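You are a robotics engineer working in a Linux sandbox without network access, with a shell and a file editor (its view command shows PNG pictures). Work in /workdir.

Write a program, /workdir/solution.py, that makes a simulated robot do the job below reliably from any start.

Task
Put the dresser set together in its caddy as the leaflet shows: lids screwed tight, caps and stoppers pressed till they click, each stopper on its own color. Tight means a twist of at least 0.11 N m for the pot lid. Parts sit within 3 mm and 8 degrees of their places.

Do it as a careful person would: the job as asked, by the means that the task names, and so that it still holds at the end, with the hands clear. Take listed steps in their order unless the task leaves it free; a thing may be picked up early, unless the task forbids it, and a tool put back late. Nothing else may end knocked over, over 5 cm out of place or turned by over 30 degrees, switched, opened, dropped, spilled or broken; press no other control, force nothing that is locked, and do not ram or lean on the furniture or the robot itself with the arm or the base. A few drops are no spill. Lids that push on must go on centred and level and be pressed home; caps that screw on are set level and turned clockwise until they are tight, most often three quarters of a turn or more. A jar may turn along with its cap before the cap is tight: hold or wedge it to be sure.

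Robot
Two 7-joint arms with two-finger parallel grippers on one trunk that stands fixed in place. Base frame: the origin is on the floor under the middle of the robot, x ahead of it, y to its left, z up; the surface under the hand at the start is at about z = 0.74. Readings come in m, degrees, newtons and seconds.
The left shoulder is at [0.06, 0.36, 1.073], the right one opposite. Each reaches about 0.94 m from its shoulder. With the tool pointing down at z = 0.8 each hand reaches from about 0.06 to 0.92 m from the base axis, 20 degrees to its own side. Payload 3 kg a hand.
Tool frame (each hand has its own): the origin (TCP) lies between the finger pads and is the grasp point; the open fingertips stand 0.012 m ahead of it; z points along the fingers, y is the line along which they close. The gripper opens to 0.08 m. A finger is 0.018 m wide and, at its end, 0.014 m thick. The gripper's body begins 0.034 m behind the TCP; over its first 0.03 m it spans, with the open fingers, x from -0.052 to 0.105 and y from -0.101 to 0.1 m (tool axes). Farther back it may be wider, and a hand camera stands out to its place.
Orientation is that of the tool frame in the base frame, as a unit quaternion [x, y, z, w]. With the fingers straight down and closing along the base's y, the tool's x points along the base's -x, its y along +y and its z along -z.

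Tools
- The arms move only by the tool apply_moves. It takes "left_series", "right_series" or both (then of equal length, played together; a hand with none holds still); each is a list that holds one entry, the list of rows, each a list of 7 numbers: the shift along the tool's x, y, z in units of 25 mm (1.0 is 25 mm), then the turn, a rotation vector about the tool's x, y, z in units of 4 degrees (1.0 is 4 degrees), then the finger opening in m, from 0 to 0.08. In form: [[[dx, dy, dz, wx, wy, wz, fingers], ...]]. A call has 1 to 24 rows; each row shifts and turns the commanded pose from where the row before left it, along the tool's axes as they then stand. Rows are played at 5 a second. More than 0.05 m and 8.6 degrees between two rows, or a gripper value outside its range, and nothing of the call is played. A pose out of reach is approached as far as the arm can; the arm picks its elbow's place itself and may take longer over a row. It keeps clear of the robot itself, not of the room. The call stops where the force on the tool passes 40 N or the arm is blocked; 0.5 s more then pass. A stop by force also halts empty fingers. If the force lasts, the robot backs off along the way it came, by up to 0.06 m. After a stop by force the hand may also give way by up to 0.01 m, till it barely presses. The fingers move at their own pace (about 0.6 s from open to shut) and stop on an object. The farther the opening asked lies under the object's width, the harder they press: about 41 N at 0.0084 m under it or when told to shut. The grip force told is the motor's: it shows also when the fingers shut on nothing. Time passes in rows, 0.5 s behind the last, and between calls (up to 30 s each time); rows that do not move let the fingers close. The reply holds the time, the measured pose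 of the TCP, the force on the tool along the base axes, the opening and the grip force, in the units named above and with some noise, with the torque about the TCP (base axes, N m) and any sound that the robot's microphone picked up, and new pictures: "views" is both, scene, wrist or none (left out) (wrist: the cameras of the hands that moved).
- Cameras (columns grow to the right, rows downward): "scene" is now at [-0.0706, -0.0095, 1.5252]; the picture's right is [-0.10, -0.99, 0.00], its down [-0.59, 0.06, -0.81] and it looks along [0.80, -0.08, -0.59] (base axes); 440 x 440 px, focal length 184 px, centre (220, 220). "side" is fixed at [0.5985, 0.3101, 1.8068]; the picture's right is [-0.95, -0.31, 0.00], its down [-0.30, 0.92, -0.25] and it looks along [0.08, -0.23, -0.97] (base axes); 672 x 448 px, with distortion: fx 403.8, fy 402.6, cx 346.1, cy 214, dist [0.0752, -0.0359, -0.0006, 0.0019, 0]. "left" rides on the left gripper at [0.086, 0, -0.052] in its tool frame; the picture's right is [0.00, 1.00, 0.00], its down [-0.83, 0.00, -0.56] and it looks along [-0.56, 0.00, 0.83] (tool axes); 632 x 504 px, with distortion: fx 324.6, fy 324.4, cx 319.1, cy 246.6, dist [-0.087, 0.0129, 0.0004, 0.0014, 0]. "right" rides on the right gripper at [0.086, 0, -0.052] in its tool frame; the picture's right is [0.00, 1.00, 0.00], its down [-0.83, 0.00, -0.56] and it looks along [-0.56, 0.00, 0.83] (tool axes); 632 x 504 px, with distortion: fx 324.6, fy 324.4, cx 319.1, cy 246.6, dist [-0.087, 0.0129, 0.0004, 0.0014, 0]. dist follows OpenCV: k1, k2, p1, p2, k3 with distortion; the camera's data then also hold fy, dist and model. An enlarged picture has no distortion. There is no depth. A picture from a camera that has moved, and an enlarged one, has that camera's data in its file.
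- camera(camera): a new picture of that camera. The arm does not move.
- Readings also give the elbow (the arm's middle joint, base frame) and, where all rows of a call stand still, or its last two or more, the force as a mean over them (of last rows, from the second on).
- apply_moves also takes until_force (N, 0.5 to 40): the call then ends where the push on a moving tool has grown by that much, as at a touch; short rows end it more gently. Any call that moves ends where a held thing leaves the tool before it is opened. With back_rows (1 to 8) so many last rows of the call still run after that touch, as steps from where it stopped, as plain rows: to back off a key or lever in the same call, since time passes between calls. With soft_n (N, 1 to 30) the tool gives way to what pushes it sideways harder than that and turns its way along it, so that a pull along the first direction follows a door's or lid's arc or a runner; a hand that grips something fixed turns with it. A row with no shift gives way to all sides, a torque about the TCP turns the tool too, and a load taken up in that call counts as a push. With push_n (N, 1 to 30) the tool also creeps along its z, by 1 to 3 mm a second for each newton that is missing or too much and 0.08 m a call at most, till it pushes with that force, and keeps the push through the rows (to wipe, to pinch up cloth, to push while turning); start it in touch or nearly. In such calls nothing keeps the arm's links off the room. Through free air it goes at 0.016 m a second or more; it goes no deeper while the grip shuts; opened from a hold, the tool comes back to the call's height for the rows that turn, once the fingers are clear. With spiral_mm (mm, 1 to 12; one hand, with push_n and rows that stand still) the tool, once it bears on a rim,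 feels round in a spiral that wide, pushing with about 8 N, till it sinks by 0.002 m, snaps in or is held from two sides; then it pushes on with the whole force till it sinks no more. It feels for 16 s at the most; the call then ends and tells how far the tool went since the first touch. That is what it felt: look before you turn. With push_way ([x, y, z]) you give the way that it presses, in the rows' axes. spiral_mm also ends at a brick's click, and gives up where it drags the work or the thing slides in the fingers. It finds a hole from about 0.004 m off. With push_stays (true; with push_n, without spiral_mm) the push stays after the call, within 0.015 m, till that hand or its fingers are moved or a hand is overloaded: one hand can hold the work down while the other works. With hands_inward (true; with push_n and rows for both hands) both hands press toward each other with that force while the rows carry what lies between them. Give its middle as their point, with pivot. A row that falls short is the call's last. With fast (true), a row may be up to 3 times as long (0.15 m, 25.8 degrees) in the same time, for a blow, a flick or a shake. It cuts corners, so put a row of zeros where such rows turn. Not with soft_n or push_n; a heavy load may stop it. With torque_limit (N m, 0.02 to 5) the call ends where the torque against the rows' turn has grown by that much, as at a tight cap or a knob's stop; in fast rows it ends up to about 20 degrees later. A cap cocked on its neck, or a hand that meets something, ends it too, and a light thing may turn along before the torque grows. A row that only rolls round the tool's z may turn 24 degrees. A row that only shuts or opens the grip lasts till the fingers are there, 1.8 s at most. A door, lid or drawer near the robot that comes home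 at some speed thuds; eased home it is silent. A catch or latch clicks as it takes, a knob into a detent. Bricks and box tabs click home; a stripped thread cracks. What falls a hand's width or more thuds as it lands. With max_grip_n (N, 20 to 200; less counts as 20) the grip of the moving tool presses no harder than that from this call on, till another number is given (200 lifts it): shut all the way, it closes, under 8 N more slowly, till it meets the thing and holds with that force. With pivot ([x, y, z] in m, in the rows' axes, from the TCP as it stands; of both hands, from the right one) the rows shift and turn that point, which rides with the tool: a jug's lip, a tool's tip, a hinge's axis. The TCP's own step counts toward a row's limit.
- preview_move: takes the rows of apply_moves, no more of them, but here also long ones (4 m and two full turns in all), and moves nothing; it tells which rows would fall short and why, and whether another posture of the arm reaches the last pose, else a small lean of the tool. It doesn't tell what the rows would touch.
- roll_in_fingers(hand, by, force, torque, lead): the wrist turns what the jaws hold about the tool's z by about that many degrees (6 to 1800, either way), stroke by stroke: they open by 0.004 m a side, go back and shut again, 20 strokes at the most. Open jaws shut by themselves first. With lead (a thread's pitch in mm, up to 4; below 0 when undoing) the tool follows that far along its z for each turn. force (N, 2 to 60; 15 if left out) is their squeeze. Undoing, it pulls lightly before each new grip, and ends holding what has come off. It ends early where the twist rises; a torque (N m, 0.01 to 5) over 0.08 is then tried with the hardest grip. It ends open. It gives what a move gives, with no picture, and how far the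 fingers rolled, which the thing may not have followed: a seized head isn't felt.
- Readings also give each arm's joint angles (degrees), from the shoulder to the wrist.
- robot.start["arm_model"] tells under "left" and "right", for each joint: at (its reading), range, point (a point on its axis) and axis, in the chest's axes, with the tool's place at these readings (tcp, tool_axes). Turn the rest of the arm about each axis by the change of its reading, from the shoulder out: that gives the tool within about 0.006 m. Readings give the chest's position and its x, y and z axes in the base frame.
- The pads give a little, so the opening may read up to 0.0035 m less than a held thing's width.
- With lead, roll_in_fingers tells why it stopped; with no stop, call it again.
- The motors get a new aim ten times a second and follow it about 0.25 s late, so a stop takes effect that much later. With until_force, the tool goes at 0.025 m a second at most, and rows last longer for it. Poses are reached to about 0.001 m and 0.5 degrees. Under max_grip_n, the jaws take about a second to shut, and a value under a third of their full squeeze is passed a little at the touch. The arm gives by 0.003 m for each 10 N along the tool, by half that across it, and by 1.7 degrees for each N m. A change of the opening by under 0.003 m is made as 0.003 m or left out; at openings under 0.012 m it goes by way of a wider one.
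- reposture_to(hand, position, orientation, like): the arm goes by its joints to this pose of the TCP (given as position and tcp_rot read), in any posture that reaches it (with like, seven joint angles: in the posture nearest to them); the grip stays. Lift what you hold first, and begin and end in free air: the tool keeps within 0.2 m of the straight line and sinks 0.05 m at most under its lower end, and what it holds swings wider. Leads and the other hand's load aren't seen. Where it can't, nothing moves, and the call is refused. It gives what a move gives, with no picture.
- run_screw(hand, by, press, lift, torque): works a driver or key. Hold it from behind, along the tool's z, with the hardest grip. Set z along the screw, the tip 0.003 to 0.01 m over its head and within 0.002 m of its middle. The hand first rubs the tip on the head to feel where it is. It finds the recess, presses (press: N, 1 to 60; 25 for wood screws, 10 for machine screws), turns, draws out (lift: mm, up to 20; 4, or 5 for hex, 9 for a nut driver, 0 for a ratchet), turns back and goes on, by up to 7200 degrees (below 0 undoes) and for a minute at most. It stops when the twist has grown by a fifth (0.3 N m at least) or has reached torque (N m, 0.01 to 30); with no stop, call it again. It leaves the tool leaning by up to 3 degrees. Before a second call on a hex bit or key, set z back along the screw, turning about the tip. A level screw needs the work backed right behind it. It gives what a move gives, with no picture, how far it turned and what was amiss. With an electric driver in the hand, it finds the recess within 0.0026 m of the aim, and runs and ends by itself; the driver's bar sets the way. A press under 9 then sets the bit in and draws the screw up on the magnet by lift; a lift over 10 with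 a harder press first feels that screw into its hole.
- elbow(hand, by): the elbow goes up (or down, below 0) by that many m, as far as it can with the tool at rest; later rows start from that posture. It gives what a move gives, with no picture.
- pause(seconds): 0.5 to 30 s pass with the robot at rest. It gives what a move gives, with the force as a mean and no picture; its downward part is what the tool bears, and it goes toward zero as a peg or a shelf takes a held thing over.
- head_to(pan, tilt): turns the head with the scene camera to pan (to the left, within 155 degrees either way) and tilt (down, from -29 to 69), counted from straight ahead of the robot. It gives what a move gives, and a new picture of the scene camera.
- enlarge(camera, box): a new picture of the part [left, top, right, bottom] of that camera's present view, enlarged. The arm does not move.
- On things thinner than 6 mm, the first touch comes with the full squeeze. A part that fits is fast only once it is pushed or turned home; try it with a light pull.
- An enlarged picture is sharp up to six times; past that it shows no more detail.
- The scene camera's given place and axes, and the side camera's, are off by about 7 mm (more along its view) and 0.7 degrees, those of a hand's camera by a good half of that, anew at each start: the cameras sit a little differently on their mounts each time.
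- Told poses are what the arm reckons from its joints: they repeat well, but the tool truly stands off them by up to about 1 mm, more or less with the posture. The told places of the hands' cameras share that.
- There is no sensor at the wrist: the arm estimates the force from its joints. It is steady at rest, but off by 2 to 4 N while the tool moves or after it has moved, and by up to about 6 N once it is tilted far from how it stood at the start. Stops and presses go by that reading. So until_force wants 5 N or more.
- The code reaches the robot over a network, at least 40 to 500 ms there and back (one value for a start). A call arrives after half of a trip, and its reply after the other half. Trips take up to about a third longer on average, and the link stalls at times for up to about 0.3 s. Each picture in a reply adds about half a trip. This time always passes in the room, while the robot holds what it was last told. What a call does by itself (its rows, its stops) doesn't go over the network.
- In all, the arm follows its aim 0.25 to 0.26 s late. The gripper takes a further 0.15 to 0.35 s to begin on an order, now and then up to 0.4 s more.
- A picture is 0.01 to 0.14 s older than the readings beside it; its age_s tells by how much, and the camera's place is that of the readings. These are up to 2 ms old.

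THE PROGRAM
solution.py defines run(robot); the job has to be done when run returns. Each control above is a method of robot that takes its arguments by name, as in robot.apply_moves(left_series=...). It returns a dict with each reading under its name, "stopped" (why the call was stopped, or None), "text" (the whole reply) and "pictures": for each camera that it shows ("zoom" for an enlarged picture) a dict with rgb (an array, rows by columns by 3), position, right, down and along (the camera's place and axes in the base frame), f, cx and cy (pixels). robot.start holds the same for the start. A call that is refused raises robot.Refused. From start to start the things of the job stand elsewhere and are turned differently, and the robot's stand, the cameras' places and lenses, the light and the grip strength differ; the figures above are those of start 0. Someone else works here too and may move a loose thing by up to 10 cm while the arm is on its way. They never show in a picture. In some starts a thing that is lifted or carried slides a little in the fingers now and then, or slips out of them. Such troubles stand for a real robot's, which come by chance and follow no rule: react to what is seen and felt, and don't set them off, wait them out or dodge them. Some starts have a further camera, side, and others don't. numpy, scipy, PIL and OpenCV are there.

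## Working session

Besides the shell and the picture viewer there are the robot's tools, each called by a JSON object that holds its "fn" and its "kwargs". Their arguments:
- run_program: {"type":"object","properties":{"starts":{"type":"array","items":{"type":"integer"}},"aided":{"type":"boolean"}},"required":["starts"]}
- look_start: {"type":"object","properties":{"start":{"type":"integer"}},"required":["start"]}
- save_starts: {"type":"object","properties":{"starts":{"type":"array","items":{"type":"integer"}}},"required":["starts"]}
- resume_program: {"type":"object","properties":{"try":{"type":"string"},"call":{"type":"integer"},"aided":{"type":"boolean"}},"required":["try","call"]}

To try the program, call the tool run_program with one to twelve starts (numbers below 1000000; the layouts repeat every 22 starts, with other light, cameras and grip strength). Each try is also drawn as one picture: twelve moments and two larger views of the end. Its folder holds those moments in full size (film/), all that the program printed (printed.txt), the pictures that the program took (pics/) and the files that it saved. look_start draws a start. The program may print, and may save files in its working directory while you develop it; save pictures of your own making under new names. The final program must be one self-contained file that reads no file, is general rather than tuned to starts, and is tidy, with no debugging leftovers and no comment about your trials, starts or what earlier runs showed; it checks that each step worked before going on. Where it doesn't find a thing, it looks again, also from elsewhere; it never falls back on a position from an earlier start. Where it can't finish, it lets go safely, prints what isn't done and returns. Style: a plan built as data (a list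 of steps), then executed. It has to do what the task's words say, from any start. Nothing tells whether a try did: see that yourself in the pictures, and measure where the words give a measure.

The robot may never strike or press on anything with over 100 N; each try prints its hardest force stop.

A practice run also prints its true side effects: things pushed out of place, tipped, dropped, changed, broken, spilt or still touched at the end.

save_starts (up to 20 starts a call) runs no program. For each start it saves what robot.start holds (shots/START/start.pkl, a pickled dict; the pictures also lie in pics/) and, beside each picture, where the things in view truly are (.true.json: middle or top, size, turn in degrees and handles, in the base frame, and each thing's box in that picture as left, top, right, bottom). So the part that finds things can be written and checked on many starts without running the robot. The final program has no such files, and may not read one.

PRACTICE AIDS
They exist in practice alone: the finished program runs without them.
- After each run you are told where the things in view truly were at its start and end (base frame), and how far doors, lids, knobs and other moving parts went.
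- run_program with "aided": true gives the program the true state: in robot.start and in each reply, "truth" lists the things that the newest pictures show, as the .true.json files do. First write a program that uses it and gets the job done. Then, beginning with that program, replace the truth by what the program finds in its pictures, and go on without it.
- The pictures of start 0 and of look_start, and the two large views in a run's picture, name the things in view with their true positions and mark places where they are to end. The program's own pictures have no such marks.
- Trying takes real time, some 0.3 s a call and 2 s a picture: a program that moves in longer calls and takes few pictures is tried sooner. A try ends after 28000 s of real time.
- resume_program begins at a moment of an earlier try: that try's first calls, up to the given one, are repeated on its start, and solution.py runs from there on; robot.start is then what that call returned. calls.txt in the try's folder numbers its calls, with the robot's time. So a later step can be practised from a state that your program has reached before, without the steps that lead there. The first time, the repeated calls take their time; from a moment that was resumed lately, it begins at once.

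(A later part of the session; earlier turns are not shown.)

{"fn": "run_program", "kwargs": {"starts": [6], "aided": true}}

```text
start 6: the program ran to its end; ended at 209 s after 68 calls; force stops 0; side effects: none; picture: runs/009_start6/film.png
truly, at the start (base frame, m): dresser caddy middle [0.737, -0.034, 0.764], turned -65.0 degrees; scent bottle middle [0.755, 0.232, 0.775], turned -111.0 degrees; scent bottle middle [0.758, 0.297, 0.775], turned -94.0 degrees; scent bottle middle [0.837, 0.189, 0.775], turned -127.0 degrees; cream pot middle [0.583, 0.182, 0.76], turned -104.0 degrees; open lipstick middle [0.642, -0.267, 0.773], turned -66.0 degrees; cream pot middle [0.666, 0.375, 0.76], turned -76.0 degrees; open lipstick middle [0.659, -0.307, 0.773], turned -66.0 degrees; bottle stopper middle [0.633, -0.397, 0.765], turned -66.0 degrees; bottle stopper middle [0.593, -0.306, 0.765], turned -66.0 degrees; bottle stopper middle [0.613, -0.351, 0.765], turned -66.0 degrees; pot lid middle [0.869, -0.259, 0.748], turned -113.0 degrees; lipstick cap middle [0.677, -0.348, 0.763], turned -66.0 degrees; pot lid middle [0.812, -0.352, 0.748], turned -101.0 degrees; lipstick cap middle [0.695, -0.388, 0.763], turned -66.0 degrees; stopper board middle [0.641, -0.339, 0.748], turned -66.0 degrees
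truly, at the end (base frame, m): dresser caddy middle [0.737, -0.035, 0.764], turned -65.0 degrees; scent bottle middle [0.743, 0.182, 0.775], turned -105.0 degrees; scent bottle middle [0.758, 0.297, 0.775], turned -94.0 degrees; scent bottle middle [0.837, 0.189, 0.775], turned -127.0 degrees; cream pot middle [0.583, 0.182, 0.76], turned -104.0 degrees; open lipstick middle [0.642, -0.267, 0.773], turned -66.0 degrees; cream pot middle [0.665, 0.034, 0.768], turned -64.0 degrees; open lipstick middle [0.659, -0.307, 0.773], turned -66.0 degrees; bottle stopper middle [0.633, -0.397, 0.765], turned -66.0 degrees; bottle stopper middle [0.593, -0.306, 0.765], turned -66.0 degrees; bottle stopper middle [0.613, -0.351, 0.765], turned -66.0 degrees; pot lid middle [0.665, 0.034, 0.787], turned 167.0 degrees; lipstick cap middle [0.677, -0.348, 0.763], turned -66.0 degrees; pot lid middle [0.812, -0.352, 0.748], turned -101.0 degrees; lipstick cap middle [0.695, -0.388, 0.763], turned -66.0 degrees; dresser set leaflet middle [1.033, -0.029, 0.873], turned -92.0 degrees
```

```bash
cd /workdir && sed -n '/===== left lid/,$p' runs/009_start6/log.txt | grep -v "    view" | cut -c1-400
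```

```text
===== left lid
  ROUTE left lid right cost 3.7 h 18 w 42.9 pick (869.3,-259.6,758.0|-165.0,166.0) place (666.0,33.4,795.2|-64.7,166.0) last True
    [40] t=120.5 left (401.5,504.8,1002.7|180.0,179.8) F[ 1.3  0.  -0.1] T[-0.7  1.6  1.4]e-1 g51.7/0.1 j7 -26.6 []
    [41] t=124.7 right (869.3,-259.1,827.4|-165.1,166.1) F[-0.5  0.8  0. ] T[0.2 0.3 0.9]e-1 g51.0/0.0 j7 4.1 []
      follow left lid True d=[0.25 0.67 0.  ] -> (869.5,-258.9,740.0|0.0,0.0) seen 1.00 edges 0.92 paint 0.86
    [42] t=125.6 right (869.6,-259.2,803.8|-165.1,166.1) F[ 0.1 -0.2  1.3] T[0.5 0.8 0.9]e-1 g51.0/0.1 j7 3.9 []
    [43] t=128.2 right (869.7,-258.9,757.7|-164.9,165.8) F[0.2 0.1 1.3] T[1.6 0.7 1.7]e-1 g51.0/0.1 j7 3.8 []
    [44] t=129.9 right (869.6,-259.0,757.6|-164.9,165.8) F[0.2 0.1 1.1] T[1.6 0.7 1.7]e-1 g41.9/25.2 j7 3.8 []
    [45] t=133.9 right (665.9,32.8,832.5|-64.4,165.6) F[ 0.9 -0.3 -0.7] T[1.6 0.3 1.6]e-1 g41.9/25.0 j7 -67.6 []
      held d=[ 0.51 -0.02 -1.21] rot=[-0.04 -1.76  0.01] -> (666.3,32.4,815.9|100.5,1.9) seen 0.75 edges 0.93 paint 0.58
      follow caddy True d=[-0.1   0.23  0.3 ] -> (737.7,-34.2,740.2|-64.9,0.0) seen 0.30 edges 0.96 paint 0.72
      follow left pot True d=[ 0.54 -0.53  0.  ] -> (666.7,33.4,748.5|24.9,0.0) seen 0.83 edges 0.89 paint 0.06
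    [46] t=135.9 right (666.0,33.6,810.3|-64.9,167.5) F[-0.5  1.4  1.3] T[-0.8  0.3  1.9]e-1 g41.9/25.1 j7 -66.2 []
    [47] t=136.7 right (666.0,33.5,810.1|-64.9,167.5) F[-0.3  1.3  1.3] T[-0.8  0.5  1.9]e-1 g41.9/25.6 j7 -66.1 []
      held d=[-0.05 -0.02  0.04] rot=[ 0.   -0.01 -0.  ] -> (666.6,32.7,793.5|100.0,0.0) seen 0.75 edges 0.93 paint 0.52
      follow caddy True d=[ 0.03 -0.17 -0.05] -> (737.8,-34.3,740.2|-65.0,0.0) seen 0.29 edges 0.97 paint 0.72
      follow left pot True d=[-0.17  0.31  0.  ] -> (666.6,33.6,748.5|24.6,0.0) seen 0.40 edges 0.93 paint 0.02
    [48] t=137.8 right (666.1,34.5,810.0|-65.5,167.5) F[-0.4  1.1  0.8] T[-1.1 -1.   1.1]e-1 g41.9/24.9 j7 -65.6 []
    [49] t=138.6 right (666.1,34.4,810.1|-65.5,167.5) F[-0.5  1.2  0.9] T[-1.1 -1.1  1. ]e-1 g41.9/25.6 j7 -65.6 []
      held d=[-0.04  0.    0.02] rot=[-0.01  0.    0.  ] -> (666.7,33.6,793.5|99.5,0.0) seen 0.75 edges 0.93 paint 0.51
      follow caddy True d=[ 0.   -0.07  0.03] -> (737.8,-34.4,740.2|-65.0,0.0) seen 0.29 edges 0.98 paint 0.70
      follow left pot True d=[ 0.   -0.04  0.  ] -> (666.6,33.5,748.5|24.7,0.0) seen 0.41 edges 0.97 paint 0.02
    [50] t=140.9 right (666.1,34.6,800.4|-65.5,167.5) F[0.3 1.4 0.6] T[0.4 0.  1. ]e-1 g41.9/24.9 j7 -65.8 ['stopped in row 7 (right hand): UF']
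  LOWERED short 6.33 xy [0.02 0.28]
    [51] t=142.1 right (666.1,34.6,800.4|-65.5,167.5) F[-0.1  1.3  0.5] T[0.4 0.  1.1]e-1 g41.9/24.6 j7 -65.8 []
    [52] t=143.6 right (666.1,34.6,800.5|-65.5,167.5) F[0.  1.5 0.4] T[0.1 0.  1.1]e-1 g49.9/0.1 j7 -65.8 []
    [53] t=145.0 right (666.1,34.5,860.6|-65.5,167.5) F[-0.2  0.4 -0.8] T[ 0.1 -1.3  1.2]e-1 g49.9/0.1 j7 -65.9 []
    [54] t=145.8 right (666.0,34.8,860.4|-65.5,167.5) F[-0.3  0.5 -0.8] T[-0.1 -1.3  1.2]e-1 g49.9/0.0 j7 -65.9 []
  AFTER (0.2,0.4,34.5|75.0,0.0) 0.97
    [55] t=147.5 right (666.8,33.1,869.4|-80.5,179.9) F[ 0.8  0.3 -0.3] T[0.9 1.3 1.6]e-1 g49.9/0.0 j7 -46.6 []
      follow caddy True d=[-0.07 -0.22  0.03] -> (737.7,-34.6,740.2|-65.0,0.0) seen 0.45 edges 0.99 paint 0.80
      follow left pot True d=[-0.13  1.24  0.  ] -> (666.5,34.6,748.5|24.9,0.0) seen 0.12 edges 1.00 paint 0.21
      follow left lid True d=[ 0.29 -1.35  0.  ] -> (666.8,33.2,783.9|99.9,0.0) seen 1.00 edges 0.93 paint 0.77
    [56] t=148.7 right (666.6,34.0,843.6|-79.8,179.7) F[1.4 0.5 0.6] T[1.6 2.1 1.2]e-1 g49.9/0.0 j7 -46.7 []
    [57] t=151.1 right (666.7,33.1,798.8|-80.3,179.8) F[ 0.  -0.1  2.2] T[ 1.2 -0.9  2.8]e-1 g49.9/0.0 j7 -45.3 []
    [58] t=153.1 right (666.9,32.4,798.6|-80.3,179.6) F[ 0.  -0.8  1.9] T[1.4 0.  1.7]e-1 g42.1/24.9 j7 -45.5 []
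--- screwing by rows
    [59] t=154.7 right (667.0,32.4,798.6|-80.3,179.6) F[-0.3 -0.9  4.3] T[1.4 0.2 1.7]e-1 g42.1/24.3 j7 -45.6 []
    [60] t=156.5 right (666.0,33.0,797.9|-128.6,179.5) F[-3.4 -2.2  5.9] T[ 1.7  1.4 -0.4]e-1 g42.1/25.4 j7 -1.0 []
    [61] t=157.4 right (665.5,33.1,797.9|-133.8,179.7) F[0.9 0.1 1.6] T[0.1 1.5 0.9]e-1 g42.1/24.9 j7 4.0 ['stopped in row 2 (right hand): the torque grew by the amount asked; the commanded pose is now the measured one']
--- roll
    [62] t=196.7 right (667.2,33.1,794.3|153.2,179.7) F[0.3 0.2 0.4] T[0.  0.9 1.6]e-1 g64.6/0.0 j7 62.9 ['fingers rolled: 442.0', 'strokes: 5', 'stopped: the twist at the wrist rose to the torque asked for']
    [63] t=197.6 right (667.2,33.1,794.3|153.2,179.7) F[0.4 0.2 0.4] T[0.  0.8 1.7]e-1 g64.6/0.1 j7 62.9 []
    [64] t=198.6 right (667.2,33.1,794.3|153.2,179.7) F[0.4 0.2 0.3] T[0.  0.9 1.7]e-1 g72.5/0.1 j7 62.9 []
    [65] t=200.0 right (666.4,33.0,854.1|153.2,179.7) F[-0.1  1.4  0. ] T[-0.8 -1.4  0.3]e-1 g72.5/0.0 j7 62.6 []
    [66] t=200.8 right (666.6,33.1,854.3|153.2,179.7) F[-0.2  1.4  0.2] T[-0.9 -1.5  0.2]e-1 g72.5/0.1 j7 62.6 []
  AFTER (-1.2,-0.2,29.6|74.9,0.0) 0.98
===== pink bottle
  ROUTE pink bottle left cost 0.5 h 45 w 38.0 pick (755.2,232.1,785.0|-110.7,180.0) place (731.7,56.4,793.2|-155.0,180.0) last True
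    [67] t=205.7 right (400.3,-505.2,1003.9|-179.9,179.7) F[1.3 0.4 0.4] T[1.3 2.9 1.6]e-1 g72.5/0.0 j7 -14.9 []
    [68] t=209.2 left (755.0,232.0,854.1|-110.8,179.9) F[ 1.  -1.  -0.8] T[-0.6 -0.1  1.4]e-1 g45.7/0.0 j7 89.9 []
      follow pink bottle False d=[0. 0. 0.] -> (755.2,232.1,740.0|-20.7,0.0) seen 1.00 edges 0.26 paint 0.06
  MISHAP [68] the pink bottle isn't where it was
```

```bash
cd /workdir && ls && wc -l src/*.py dev/*.py && cat src/00_head.py src/10_maths.py src/20_shapes.py src/25_kinds.py
```

```text
dev
pics
runs
shots
solution.py
src
start0
view
   16 src/00_head.py
   87 src/10_maths.py
  152 src/20_shapes.py
   58 src/25_kinds.py
  130 src/30_vision.py
  182 src/35_fitting.py
  172 src/40_arms.py
  270 src/50_bench.py
  112 src/60_grasps.py
   68 src/70_handling.py
   39 dev/ba.py
   58 dev/ba2.py
   14 dev/ba3.py
   73 dev/base0.py
    5 dev/build.py
   43 dev/col.py
   22 dev/geo0.py
   58 dev/hooks.py
   20 dev/lib.py
   30 dev/m.py
   13 dev/mont.py
   23 dev/t_det.py
   50 dev/t_plan.py
   15 dev/tab.py
   37 dev/x1.py
    5 dev/x_survey.py
 1752 total
"""Puts the dresser set together in its caddy, in the leaflet's order.

The hand cameras find the parts by colour and measure them by fitting their outlines. The job is
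a list of steps (PLAN); each step is carried out, checked, and tried again if the check fails.
"""

import functools
import itertools
import math
from dataclasses import dataclass

import cv2
import numpy as np
from scipy.optimize import least_squares
from scipy.spatial.transform import Rotation

# ----------------------------------------------------------------- geometry

MM = 0.001
UP = np.array([0.0, 0.0, 1.0])


def unit(v):
    return v / np.maximum(np.linalg.norm(v, axis=-1, keepdims=True), 1e-12)


def grid(xs, ys, zs):
    return np.stack(np.meshgrid(xs, ys, zs, indexing="ij"), -1).reshape(-1, 3)


def frame(position=(0, 0, 0), rotation=None):
    """A 4 x 4 pose."""
    pose = np.eye(4)
    pose[:3, 3] = position
    if rotation is not None:
        pose[:3, :3] = rotation
    return pose


def turn(axis, degrees):
    return Rotation.from_euler(axis, degrees, degrees=True).as_matrix()


def upright(x, y, z, yaw=0.0):
    return frame((x, y, z), turn("z", yaw))


def inverse(pose):
    back = pose[:3, :3].T
    return frame(-back @ pose[:3, 3], back)


def carry(pose, points):
    return np.asarray(points) @ pose[:3, :3].T + pose[:3, 3]


def shifted(pose, by):
    return frame(pose[:3, 3] + by, pose[:3, :3])


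def raised(pose, by):
    return shifted(pose, UP * by)


def nudged(pose, step, pivot):
    """The pose shifted by step[:3] and turned by the rotation vector step[3:] about pivot."""
    rot = Rotation.from_rotvec(step[3:]).as_matrix()
    return frame(pivot + step[:3] + rot @ (pose[:3, 3] - pivot), rot @ pose[:3, :3])


def rotation_between(a, b):
    """Rotation vector (base axes, radians) that turns pose a into pose b."""
    return Rotation.from_matrix(b[:3, :3] @ a[:3, :3].T).as_rotvec()


def angle_between(a, b):
    return math.degrees(np.linalg.norm(rotation_between(a, b)))


def gap_between(a, b):
    return float(np.linalg.norm(a[:3, 3] - b[:3, 3]))


def offset_between(a, b):
    """Horizontal distance."""
    return float(np.linalg.norm(a[:2, 3] - b[:2, 3]))


def blend(a, b, share):
    rot = Rotation.from_rotvec(share * rotation_between(a, b)).as_matrix()
    return frame(a[:3, 3] + share * (b[:3, 3] - a[:3, 3]), rot @ a[:3, :3])


def yaw_of(pose):
    return math.degrees(math.atan2(pose[1, 0], pose[0, 0]))


def lean_of(pose):
    return math.degrees(math.acos(np.clip(pose[2, 2], -1, 1)))


def wrap(degrees, period=360.0):
    return (degrees + period / 2) % period - period / 2
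# ------------------------------------------------------------------- shapes
# Sizes are given in mm, in the thing's own frame: origin under its middle, z up.
# Each solid tells its outline as seen from an eye (points and tangents) and
# the distance of points from its surface (negative inside).


def spaced(length, spacing):
    count = max(2, int(round(length / spacing)))
    return (np.arange(count) + 0.5) / count


def circle(radius, z, spacing, centre=(0.0, 0.0)):
    angle = 2 * np.pi * spaced(max(2 * np.pi * radius, 12 * spacing), spacing)
    out = np.stack([np.cos(angle), np.sin(angle), 0 * angle], 1)
    return out * radius + [centre[0], centre[1], z], np.cross(UP, out)


def line(a, b, spacing):
    a, b = np.asarray(a, float), np.asarray(b, float)
    points = a + spaced(np.linalg.norm(b - a), spacing)[:, None] * (b - a)
    return points, np.tile(unit(b - a), (len(points), 1))


class Turned:
    """A solid of revolution. profile: (radius, z) from bottom to top; rings: its visible circles."""

    def __init__(self, profile, rings=()):
        self.profile = np.array(profile, float) * MM
        self.rings = np.array(rings, float).reshape(-1, 2) * MM
        (_, low), (_, high) = self.profile[0], self.profile[-1]
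        self.loop = np.vstack([[0, low], self.profile, [0, high]])
        wide = self.profile[:, 0].max()
        self.low, self.high = np.array([-wide, -wide, low]), np.array([wide, wide, high])

    def outline(self, eye, spacing):
        pieces = [circle(r, z, spacing) for r, z in self.rings]
        steps = np.diff(self.loop, axis=0)
        normals = unit(np.stack([steps[:, 1], -steps[:, 0]], 1))
        away, bearing = math.hypot(eye[0], eye[1]), math.atan2(eye[1], eye[0])
        for k, (r, z) in enumerate(self.profile):
            if len(self.rings) and np.abs(self.rings - (r, z)).sum(1).min() < 1e-6:
                continue
            points, tangents = circle(r, z, spacing)
            out, view = unit(points * [1, 1, 0]), eye - points
            faces = [nr * np.sum(out * view, 1) + nz * view[:, 2] for nr, nz in normals[k:k + 2]]
            edge = faces[0] * faces[1] < 0
            pieces.append((points[edge], tangents[edge]))
        for (r0, z0), (r1, z1), (nr, nz) in zip(self.profile, self.profile[1:], normals[1:]):
            cosine = (r0 - nz * (eye[2] - z0) / max(nr, 1e-6)) / max(away, 1e-6)
            if nr > 0.05 and abs(cosine) < 1 and z1 - z0 > 1.5 * MM:
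                for angle in (bearing + math.acos(cosine), bearing - math.acos(cosine)):
                    c, s = math.cos(angle), math.sin(angle)
                    pieces.append(line((r0 * c, r0 * s, z0), (r1 * c, r1 * s, z1), spacing))
        return pieces

    def distance(self, points):
        flat = np.stack([np.hypot(points[..., 0], points[..., 1]), points[..., 2]], -1)
        nearest = np.full(flat.shape[:-1], np.inf)
        for a, b in zip(self.loop, self.loop[1:]):
            share = np.clip((flat - a) @ (b - a) / max((b - a) @ (b - a), 1e-18), 0, 1)
            nearest = np.minimum(nearest, np.linalg.norm(flat - a - share[..., None] * (b - a), axis=-1))
        wall = np.interp(flat[..., 1], self.profile[:, 1], self.profile[:, 0], left=-1, right=-1)
        return np.where(flat[..., 0] < wall, -nearest, nearest)

    def skin(self, spacing):
        loop = np.vstack([line((*a, 0), (*b, 0), spacing)[0][:, :2] for a, b in zip(self.loop, self.loop[1:])])
        return np.vstack([circle(r, z, spacing)[0] for r, z in np.vstack([loop, self.profile])])


class Block:
    """A box between two corners, its edges rounded; holes: (x, y, width, depth) or (x, y, diameter) in its top."""

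    def __init__(self, low, high, rounding=0.0, holes=(), drawn=True):
        self.low, self.high = np.array(low, float) * MM, np.array(high, float) * MM
        self.middle, self.rounding = (self.low + self.high) / 2, rounding * MM
        self.core = (self.high - self.low) / 2 - self.rounding
        self.holes, self.drawn = [np.array(hole, float) * MM for hole in holes], drawn

    def outline(self, eye, spacing):
        pieces, axes = [], np.eye(3)
        for k, si, sj in itertools.product(range(3), (-1, 1), (-1, 1)) if self.drawn else ():
            ni, nj = si * axes[(k + 1) % 3], sj * axes[(k + 2) % 3]
            mid = self.middle + (ni + nj) * self.core
            view = (eye - mid) * (1 - axes[k])
            sees = (view @ ni > self.rounding, view @ nj > self.rounding)
            if sees[0] != sees[1] or (all(sees) and not self.rounding):
                side = unit(np.cross(axes[k], view))
                mid = mid + self.rounding * side * np.sign(side @ (ni + nj))
                pieces.append(line(mid - axes[k] * self.core, mid + axes[k] * self.core, spacing))
        for x, y, *size in self.holes:
            if len(size) == 1:
                pieces.append(circle(size[0] / 2, self.high[2], spacing / 2, (x, y)))
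                continue
            corners = [(x + i * size[0] / 2, y + j * size[1] / 2, self.high[2])
                       for i, j in ((-1, -1), (1, -1), (1, 1), (-1, 1), (-1, -1))]
            pieces += [line(a, b, spacing / 2) for a, b in zip(corners, corners[1:])]
        return pieces

    def distance(self, points):
        out = np.abs(points - self.middle) - self.core
        return np.linalg.norm(np.maximum(out, 0), axis=-1) + np.minimum(out.max(-1), 0) - self.rounding

    def skin(self, spacing):
        points = grid(*(np.linspace(a, b, 2 + int((b - a) / spacing)) for a, b in zip(self.low, self.high)))
        points = points[(np.isclose(points, self.low) | np.isclose(points, self.high)).any(1)]
        inner = np.clip(points, self.middle - self.core, self.middle + self.core)
        return inner + self.rounding * unit(points - inner) if self.rounding else points


class Shape:
    """Solids that make up one thing."""

    def __init__(self, *solids):
        self.solids = solids
        self.low = np.min([s.low for s in solids], 0)
        self.high = np.max([s.high for s in solids], 0)
        self.middle, self.height = (self.low + self.high) / 2, self.high[2]
        self.size = float(np.linalg.norm(self.high - self.low))

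    def distance(self, points):
        return np.min([s.distance(points) for s in self.solids], 0)

    def skin(self):
        return np.vstack([s.skin(max(5 * MM, self.size / 40)) for s in self.solids])

    def heart(self):
        """Points well inside the first solid, where the thing's colour must show."""
        body = self.solids[0]
        points = (body.low + body.high) / 2 + (body.high - body.low) * grid(*[np.linspace(-0.38, 0.38, 5)] * 3)
        return points[body.distance(points) < -1.2 * MM]

    def hides(self, points, eye, margin):
        """Which points (own frame) this shape, grown by margin, hides from the eye."""
        hidden, ray = np.zeros(len(points), bool), eye - points
        ray = np.where(np.abs(ray) < 1e-9, 1e-9, ray)
        for solid in self.solids:
            ends = np.stack([(solid.low - margin - points) / ray, (solid.high + margin - points) / ray])
            enter, leave = np.maximum(ends.min(0).max(1), 0), np.minimum(ends.max(0).min(1), 1)
            met = np.flatnonzero((enter < leave) & ~hidden)
            if len(met):
                along = enter[met, None] + (leave - enter)[met, None] * spaced(12, 1)
                probes = points[met, None] + along[..., None] * ray[met, None]
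                hidden[met] = (solid.distance(probes) < margin).any(1)
        return hidden

    def outline(self, eye, spacing):
        pieces = [piece for s in self.solids for piece in s.outline(eye, spacing)]
        points, tangents = (np.vstack(part) for part in zip(*pieces))
        shown = ~self.hides(points, eye, -0.08 * MM)
        return points[shown], tangents[shown]
# -------------------------------------------------------------- the set's parts


@dataclass(frozen=True)
class Kind:
    """paint: colour of the shape's first solid; period: the turn that leaves it the same, 0 if round;
    grips: heights (mm) at which the fingers may take it."""
    shape: Shape
    paint: str
    period: float = 0
    grips: tuple = ()


def bottle(body):
    return Shape(body, Turned([(9.5, 55.7), (9.5, 71)], rings=[(9.5, 55.7), (9.5, 71)]))


TABLE = 0.74
POCKETS = {"left pot": (-92, -36, 46, 46), "right pot": (92, -36, 46, 46),
           "green": (85, 33, 52, 30), "blue": (0, 33, 43.8), "pink": (-85, 33, 40, 40),
           "left lipstick": (-22, -36, 20.6), "right lipstick": (22, -36, 20.6)}

CADDY = Kind(Shape(Block((-135, -75, 3), (135, 75, 23), holes=POCKETS.values()),
                   Block((-130, 66, 43), (130, 72, 48), 2, drawn=False),
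                   Block((-130, 66, 23), (-124, 72, 48), 2, drawn=False),
                   Block((124, 66, 23), (130, 72, 48), 2, drawn=False)), "red wood", 360)
BOARD = Kind(Shape(Block((-90, -55, 0), (90, 55, 16))), "pale wood", 180)
POT = Kind(Shape(Block((-22, -22, 0), (22, 22, 30), 4.1),
                 Turned([(17.4, 30), (17.4, 38.8), (16.2, 40)], rings=[(13, 40)])), "white", 90, (28,))
LID = Kind(Shape(Turned([(21.45, 0), (21.45, 15.2), (17, 16.5), (1, 17)], rings=[(21.45, 15.2)])), "gold", 0, (15, 18))
BOTTLES = {"green": Kind(bottle(Block((-25, -14, 0), (25, 14, 55.7), 4.3)), "green", 180, (45, 72)),
           "pink": Kind(bottle(Block((-19, -19, 0), (19, 19, 55.7), 4.3)), "pink", 90, (45, 72)),
           "blue": Kind(bottle(Turned([(19, 0), (20.9, 1.5), (20.9, 47.6), (18.2, 53.7), (9.5, 55.7)])),
                        "blue", 0, (44, 72))}
STOPPER = Shape(Turned([(7, 15), (10.8, 19.8), (10.8, 30), (8.4, 36.5), (1.5, 39.7)]),
                Turned([(3.6, 0), (4.8, 2), (4.8, 11), (8.9, 11), (8.9, 15)]))
STOPPERS = {colour: Kind(STOPPER, colour, 0, (27, 30)) for colour in BOTTLES}
LIPSTICK = Kind(Shape(Turned([(8.45, 0), (9.45, 1), (9.45, 28.4)]),
                      Turned([(7.35, 28.4), (7.35, 42), (6.2, 45), (5.75, 45), (5.75, 52.9), (2.2, 59)],
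                             rings=[(7.35, 28.4), (5.75, 45)])), "gold", 0, (29,))
CAP = Kind(Shape(Turned([(10.45, 0), (10.45, 36.5), (1, 38)], rings=[(10.45, 36.5)])), "black", 0, (29,))
LEAFLET = Kind(Shape(Block((-210, 0, 0), (210, 6, 304))), "white", 360)
LEAFLET_LEAN = turn("x", -29)

# Where the small parts are handed out on the board (mm).
BOARD_PLACES = {"pink stopper": (50, -30, 5), "green stopper": (0, -30, 5), "blue stopper": (-50, -30, 5),
                "left lipstick": (-66, 30, 4), "right lipstick": (-22, 30, 4),
                "left cap": (22, 30, 4), "right cap": (66, 30, 4)}

# Log brightness, log red/green and log blue/green against the table: (middle, spread).
PAINTS = {"red wood": ((-0.9, 0.53, -0.28), (0.95, 0.22, 0.2)),
          "pale wood": ((-0.1, 0.15, -0.34), (0.45, 0.11, 0.16)),
          "white": ((0.48, -0.02, -0.01), (0.33, 0.1, 0.1)),
          "black": ((-1.8, 0.1, -0.1), (1.1, 0.35, 0.5)),
          "gold": ((-0.3, 0.21, -1.05), (0.75, 0.18, 0.5)),
          "pink": ((0.05, 0.3, 0.11), (0.65, 0.21, 0.12)),
          "green": ((-0.15, -0.4, -0.22), (0.7, 0.23, 0.2)),
          "blue": ((-0.1, -0.32, 0.38), (0.7, 0.2, 0.22))}
```

```bash
cd /workdir && cat src/30_vision.py src/35_fitting.py
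```

```text
# ------------------------------------------------------------------- vision


class View:
    """One picture of a hand's camera (its axes: x right, y down, z along the view)."""

    def __init__(self, picture, tool, mount, fingers, grey=None):
        self.rgb = picture["rgb"]
        self.tool, self.pose, self.fingers = tool, tool @ mount, fingers
        self.focal = np.array([picture["f"], picture.get("fy", picture["f"])])
        self.centre = np.array([picture["cx"], picture["cy"]]) - 0.5
        self.dist = np.array(picture.get("dist", np.zeros(5)), float)
        self.size = np.array(self.rgb.shape[1::-1])
        self.grey = self.table_colour() if grey is None else grey
        self.paint = functools.cache(self.likeness)

    def table_colour(self):
        """The commonest colour at the table's level round the middle of the view."""
        middle = self.on_plane([self.centre], TABLE)[0]
        points = middle + grid(np.linspace(-0.2, 0.2, 25), np.linspace(-0.3, 0.3, 35), [0])
        colours = self.sample(self.rgb, self.pixels(points[self.unscreened(points)])).astype(np.float32) + 1
        tint = np.ptp(np.log(colours), axis=1)
        return np.median(colours[tint < np.percentile(tint, 25) + 0.1], axis=0)

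    def hues(self):
        """Log brightness, red/green and blue/green against the table."""
        rgb = (cv2.GaussianBlur(self.rgb.astype(np.float32), (0, 0), 1.2) + 1) / self.grey
        return np.log(np.dstack([rgb.mean(2), rgb[..., 0] / rgb[..., 1], rgb[..., 2] / rgb[..., 1]]))

    def likeness(self, paint):
        """How well each pixel matches a paint, from 0 to 1."""
        middle, spread = np.array(PAINTS[paint], np.float32)
        return 1 / (1 + (((self.hues - middle) / spread) ** 2).sum(2) ** 3)

    def slopes(self):
        """The picture's edges as (xx, xy, yy) products of its gradient."""
        level = 64 / np.sqrt(self.tones[..., :1] + 0.03)
        gx, gy = (level * cv2.Sobel(self.tones, -1, *way) / 8 for way in ((1, 0), (0, 1)))
        return np.dstack([(gx * gx).sum(2), (gx * gy).sum(2), (gy * gy).sum(2)])

    def tones(self):
        """Smoothed brightness and two colour contrasts, in linear light so that blur doesn't move an edge."""
        mix = np.array([[0.33, 0.34, 0.33], [1.0, -1.0, 0.0], [0.45, 0.45, -0.9]], np.float32)
        return cv2.GaussianBlur((self.rgb.astype(np.float32) / 128) ** 2 @ mix.T, (0, 0), 0.9)

    def pixels(self, points):
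        local = carry(inverse(self.pose), points)
        x, y = np.moveaxis(local[..., :2] / np.maximum(local[..., 2:], 1e-3), -1, 0)
        k1, k2, p1, p2, _ = self.dist
        r2 = np.minimum(x * x + y * y, 3.0)
        grow = 1 + k1 * r2 + k2 * r2 * r2
        bent = (x * grow + 2 * p1 * x * y + p2 * (r2 + 2 * x * x), y * grow + p1 * (r2 + 2 * y * y) + 2 * p2 * x * y)
        return np.stack(bent, -1) * self.focal + self.centre

    def on_plane(self, pixels, z):
        """Where the rays of these pixels meet the level z."""
        matrix = np.array([[self.focal[0], 0, self.centre[0]], [0, self.focal[1], self.centre[1]], [0, 0, 1]])
        flat = cv2.undistortPoints(np.array(pixels, float).reshape(-1, 1, 2), matrix, self.dist)[:, 0]
        rays = np.c_[flat, np.ones(len(flat))] @ self.pose[:3, :3].T
        return self.pose[:3, 3] + rays * ((z - self.pose[2, 3]) / np.minimum(rays[:, 2:], -1e-3))

    def shows(self, pixels, border=3):
        return ((pixels > border) & (pixels < self.size - 1 - border)).all(-1)

    def scale(self, point):
        """Pixels a metre at this point."""
        return self.focal[0] / max(carry(inverse(self.pose), point)[2], 0.03)

    def sample(self, image, pixels):
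        where = pixels.reshape(len(pixels), -1, 2).astype(np.float32)
        values = cv2.remap(image, where, None, cv2.INTER_LINEAR, borderMode=cv2.BORDER_REPLICATE)
        return values.reshape(pixels.shape[:-1] + image.shape[2:])

    def unscreened(self, points, others=()):
        """Which points are in the picture and hidden neither by the fingers nor by others: (shape, pose)."""
        free = self.shows(self.pixels(points))
        for shape, pose in [(self.fingers, self.tool), *others]:
            back = inverse(pose)
            free[free] = ~shape.hides(carry(back, points[free]), carry(back, self.pose[:3, 3]), 1.0 * MM)
        return free


class Outline:
    """The edges that a shape at a pose should show in a view."""

    def __init__(self, view, shape, pose, others=(), samples=60):
        self.view = view
        scale = view.scale(carry(pose, shape.middle))
        spacing = max(2.0 / scale, shape.size / samples)
        points, tangents = shape.outline(carry(inverse(pose), view.pose[:3, 3]), spacing)
        self.total = len(points)
        free = view.unscreened(carry(pose, points), others)
        self.local = points[free]
        self.points = carry(pose, self.local)
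        self.pixels = view.pixels(self.points)
        self.along = unit(view.pixels(self.points + 1e-4 * tangents[free] @ pose[:3, :3].T) - self.pixels)
        self.across = self.along[:, ::-1] * [1, -1]
        moves = (view.pixels(self.points[:, None] + 1e-5 * np.eye(3)) - self.pixels[:, None]) / 1e-5
        self.gain = np.einsum("nkp,np->nk", moves, self.across)

    def __len__(self):
        return len(self.points)

    def motion(self, pivot):
        """Pixels that each edge moves across itself for a shift and a turn about pivot."""
        return np.hstack([self.gain, np.cross(self.points - pivot, self.gain)])

    def contrast(self, reach):
        """Edge strength across the outline, in half-pixel steps from -reach to reach."""
        steps = np.arange(-2 * reach - 1, 2 * reach + 2) / 2
        spots = (self.pixels[:, None, None] + steps[None, :, None, None] * self.across[:, None, None]
                 + np.array([-1.5, 0, 1.5])[None, None, :, None] * self.along[:, None, None])
        tones = self.view.sample(self.view.tones, spots).mean(2)
        level = np.sqrt(tones[..., 0].mean(1, keepdims=True) + 0.03)
        return 64 * np.linalg.norm(tones[:, 2:] - tones[:, :-2], axis=-1) / level

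    def matches(self, reach):
        """Offset (pixels) of the likeliest edge from each point, and a weight for it."""
        whole = int(math.ceil(reach)) + 1
        strength = self.contrast(whole)
        before, here, after = strength[:, :-2], strength[:, 1:-1], strength[:, 2:]
        steps = np.arange(-2 * whole + 1, 2 * whole) / 2
        merit = np.where((here >= before) & (here > after), here, 0) * np.exp(-(steps / reach) ** 2)
        rows, best = np.arange(len(merit)), merit.argmax(1)
        a, b, c = before[rows, best], here[rows, best], after[rows, best]
        offset = steps[best] + 0.25 * np.clip((a - c) / np.minimum(a - 2 * b + c, -1e-6), -2, 2)
        return offset, np.where(merit[rows, best] > 0, np.clip((b - 1.2) / 3.0, 0, 1), 0)
# ------------------------------------------------------------------ fitting


@dataclass
class Fit:
    """A fitted pose, with the shares of its outline that are in view and that lie on edges,
    and of its body that has the right colour."""
    pose: np.ndarray
    seen: float = 0.0
    edges: float = 0.0
    paint: float = 0.0

    @property
    def merit(self):
        return self.edges + 0.5 * self.paint if self.seen > 0.12 else 0.0

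    @property
    def good(self):
        return self.merit > 0 and self.edges > 0.6


def slack(shifts, turns, axes=np.eye(3)):
    """Columns: the usual error of a pose along (mm) and about (degrees) each of the axes."""
    return np.kron(np.eye(2), axes) * np.r_[np.multiply(shifts, MM), np.radians(turns)]


def robust_step(rows, offsets, weights, taken, width):
    """Gauss-Newton step for unknowns of unit spread, of which `taken` is used up; far edges count little."""
    step = np.zeros(rows.shape[1])
    for scale in (2 * width, width, width):
        trust = weights / (1 + ((offsets - rows @ step) / scale) ** 2) ** 2
        step = np.linalg.solve(rows.T * trust @ rows + np.eye(len(step)), rows.T @ (trust * offsets) - taken)
    return step


def paint_at(view, kind, pose, others, shifts=np.zeros((1, 3))):
    points = carry(pose, kind.shape.heart)
    points = points[view.unscreened(points, others)]
    if len(points) < 5:
        return np.zeros(len(shifts))
    return view.sample(view.paint(kind.paint), view.pixels(points + shifts[:, None])).mean(1)


def search(view, kind, poses, shifts, others):
    """Of all these poses, each moved by all these shifts, the one that suits the picture best."""
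    best, top = poses[0], -np.inf
    for pose in poses:
        outline = Outline(view, kind.shape, pose, others, samples=25)
        if len(outline) < 8:
            continue
        xx, xy, yy = np.moveaxis(view.sample(view.slopes, view.pixels(outline.points + shifts[:, None])), -1, 0)
        nx, ny = outline.across.T
        across = np.sqrt(np.abs(xx * nx * nx + 2 * xy * nx * ny + yy * ny * ny))
        along = np.sqrt(np.abs(xx + yy - across * across))
        score = ((across - along) / (across + along + 3)).mean(1) + 0.5 * paint_at(view, kind, pose, others, shifts)
        if score.max() > top:
            best, top = shifted(pose, shifts[score.argmax()]), score.max()
    return best


def refine(view, kind, guess, freedom, others=(), reach=5.0):
    """Fits the outline to the picture's edges, from a guess that is within `reach` pixels."""
    pose, pivot, taken = guess, carry(guess, kind.shape.middle), np.zeros(freedom.shape[1])
    for pixels in np.geomspace(reach, 1.8, 4):
        outline = Outline(view, kind.shape, pose, others)
        if len(outline) < 12:
            return Fit(guess)
        offsets, weights = outline.matches(pixels)
        rows = outline.motion(pivot) @ freedom
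        step = robust_step(rows, offsets, weights, taken, 0.45 * pixels)
        taken += step
        pose = nudged(guess, freedom @ taken, pivot)
    tolerance = 0.8 + 0.15 * MM * view.scale(pivot)
    edges = np.mean((np.abs(offsets - rows @ step) < tolerance) & (weights > 0.1))
    return Fit(pose, len(outline) / outline.total, edges, paint_at(view, kind, pose, others)[0])


def spun(pose, degrees, pivot=None):
    """The pose turned about the upright through pivot."""
    return nudged(pose, np.r_[0, 0, 0, 0, 0, math.radians(degrees)], pose[:3, 3] if pivot is None else pivot)


def fit_resting(view, kind, guess, others, shift, yaw, lift=0.0):
    """Fits a thing that rests on a level face, within `shift` m and `yaw` degrees of the guess;
    `lift` is how uncertain (mm) that face's height is."""
    pivot = carry(guess, kind.shape.middle)
    step = max(2.0 / view.scale(pivot), shift / 10)
    if kind.period == 0 and abs(guess[2, 2]) > 0.999:
        yaw = 0
    ticks = np.linspace(-shift, shift, 1 + 2 * math.ceil(shift / step))
    yaws = np.linspace(-yaw, yaw, 1 + 2 * math.ceil(yaw / math.degrees(3 * step / kind.shape.size)))
    pose = search(view, kind, [spun(guess, a, pivot) for a in yaws], grid(ticks, ticks, [0]), others)
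    freedom = slack((5, 5, lift), (0, 0, 8 if yaw else 0))
    return refine(view, kind, pose, freedom, others, max(4.0, 1.5 * step * view.scale(pivot)))


def fit_held(view, kind, tool, grip, others=()):
    """Fits a thing between the fingers, where it can slide and swing but not leave their middle."""
    guess, axes = tool @ grip, tool[:3, :3]
    freedom = slack((3, 0.3, 3), (0.3, 3, 0.3), axes)
    fit = refine(view, kind, guess, freedom, others, 7.0)
    if fit.edges > 0.75 and fit.good:
        return fit
    swings = [nudged(guess, np.r_[0, 0, 0, axes[:, 1] * math.radians(a)], tool[:3, 3]) for a in range(-24, 25, 4)]
    slides = grid(np.arange(-14, 15), [0], np.arange(-16, 25)) * MM @ axes.T
    slid = refine(view, kind, search(view, kind, swings, slides, others), freedom, others, 6.0)
    return max(fit, slid, key=lambda each: each.merit)


def spots(view, kind, attitude, middle, radius, others, count):
    """The places within radius of middle whose colour best suggests the thing, lying as in attitude."""
    body = carry(attitude, kind.shape.solids[0].skin(kind.shape.size / 12))
    centre = (body.min(0) + body.max(0)) / 2
    cell = np.ptp(body, axis=0)[:2].max() / 18
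    ticks = np.arange(-radius - 14 * cell, radius + 14 * cell, cell)
    points = grid(middle[0] + ticks, middle[1] + ticks, [centre[2]]).reshape(len(ticks), len(ticks), 3)
    pixels = view.pixels(points)
    shown = view.shows(pixels).astype(np.float32)
    plan = view.sample(view.paint(kind.paint), pixels) * shown
    gap = 1 + round(0.3 * np.ptp(body[:, 2]) / cell)
    yaws = np.arange(0, 180, 7.5) if np.ptp(np.ptp(body, axis=0)[:2]) > 2 * cell else [0.0]
    scores = []
    for yaw in yaws:
        inside = np.zeros((2 * (16 + gap) + 1,) * 2, np.uint8)
        corners = ((body - centre) @ turn("z", yaw).T)[:, 1::-1] / cell + 16 + gap
        cv2.fillConvexPoly(inside, cv2.convexHull(np.round(corners).astype(np.int32)), 1)
        ring = cv2.dilate(inside, None, iterations=gap + 2) - cv2.dilate(inside, None, iterations=gap)
        inner, outer = (cv2.filter2D(plan, -1, k / k.sum())
                        / np.maximum(cv2.filter2D(shown, -1, k / k.sum()), 0.7) for k in (inside, ring))
        scores.append(inner - outer)
    score = np.max(scores, 0) * (np.linalg.norm(points[..., :2] - middle[:2], axis=-1) < radius)
    peaks = np.argwhere((score == cv2.dilate(score, np.ones((9, 9)))) & (score > 0.18))
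    peaks = peaks[view.unscreened(points[tuple(peaks.T)], others)]
    peaks = sorted(map(tuple, peaks), key=lambda at: -score[at])[:count]
    return [spun(shifted(attitude, points[at] - centre), yaws[np.argmax(scores, 0)[at]], points[at]) for at in peaks]


def find(view, kind, attitude, middle, radius, others=(), count=4, lift=0.0):
    """Good fits of the thing, lying as in attitude, within radius of middle; the best first."""
    fits = []
    for guess in spots(view, kind, attitude, middle, radius, others, count):
        pivot = carry(guess, kind.shape.middle)
        if kind.shape.size > 0.15:
            sweep, turns = 8, range(0, kind.period, 180)
        else:
            sweep, turns = 45, range(0, kind.period or 90, 90) if abs(attitude[2, 2]) > 0.999 else (0, 90, 180, 270)
        tries = [fit_resting(view, kind, spun(guess, a, pivot), others, 14 * MM, sweep, lift) for a in turns]
        fits.append(max(tries, key=lambda fit: fit.merit))
    return sorted((fit for fit in fits if fit.good and fit.seen > 0.45 and fit.paint > 0.25), key=lambda fit: -fit.merit)


def find_leaflet(views, caddy):
    """The leaflet's front sheet somewhere behind the caddy: white within its borders and not round them."""
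    inside = np.vstack([grid((-195, 195), [0], range(15, 300, 40)), grid(range(-195, 200, 30), [0], (10, 30))]) * MM
    around = np.vstack([grid((-230, 230), [0], range(15, 300, 40)), grid(range(-195, 200, 30), [0], (-12, -30))]) * MM
    shifts = caddy[:3, 3] + grid(np.arange(0.06, 0.36, 0.008), np.arange(-0.3, 0.3, 0.012), [0])
    whites = [cv2.GaussianBlur(view.paint("white"), (0, 0), 2.5) for view in views]
    best, top = None, 0.15
    for yaw in range(-130, -49, 3):
        rotation, score = turn("z", yaw) @ LEAFLET_LEAN, 0
        for (view, white), (points, sign) in itertools.product(zip(views, whites), ((inside, 1), (around, -1))):
            pixels = view.pixels(points @ rotation.T + shifts[:, None])
            score += sign * (view.sample(white, pixels) * view.shows(pixels)).mean(1) / len(views)
        if score.max() > top:
            best, top = frame(shifts[score.argmax()], rotation), score.max()
    return best


CELL = 0.004
CELLS = grid(np.arange(100, 250), np.arange(-150, 150), [TABLE / CELL]).reshape(150, 300, 3) * CELL


def bare_table(view, caddy):
    """For each of CELLS, how far round it the view shows even table that reaches up to the caddy."""
    pixels = view.pixels(CELLS)
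    hues = cv2.GaussianBlur(view.sample(view.hues, pixels), (0, 0), 1.0)
    even = view.shows(pixels) & (np.hypot(*np.gradient(hues[..., 0])) < 0.018)
    even &= (np.abs(hues) < (0.5, 0.08, 0.08)).all(-1)
    room = CELL * cv2.distanceTransform(np.pad(even, 1).astype(np.uint8), cv2.DIST_L2, 5)[1:-1, 1:-1]
    patches = cv2.connectedComponents((room > 0.014).astype(np.uint8))[1]
    beside = CADDY.shape.distance(carry(inverse(caddy), CELLS)) < 0.06
    return room * np.isin(patches, patches[beside & (patches > 0)])
```

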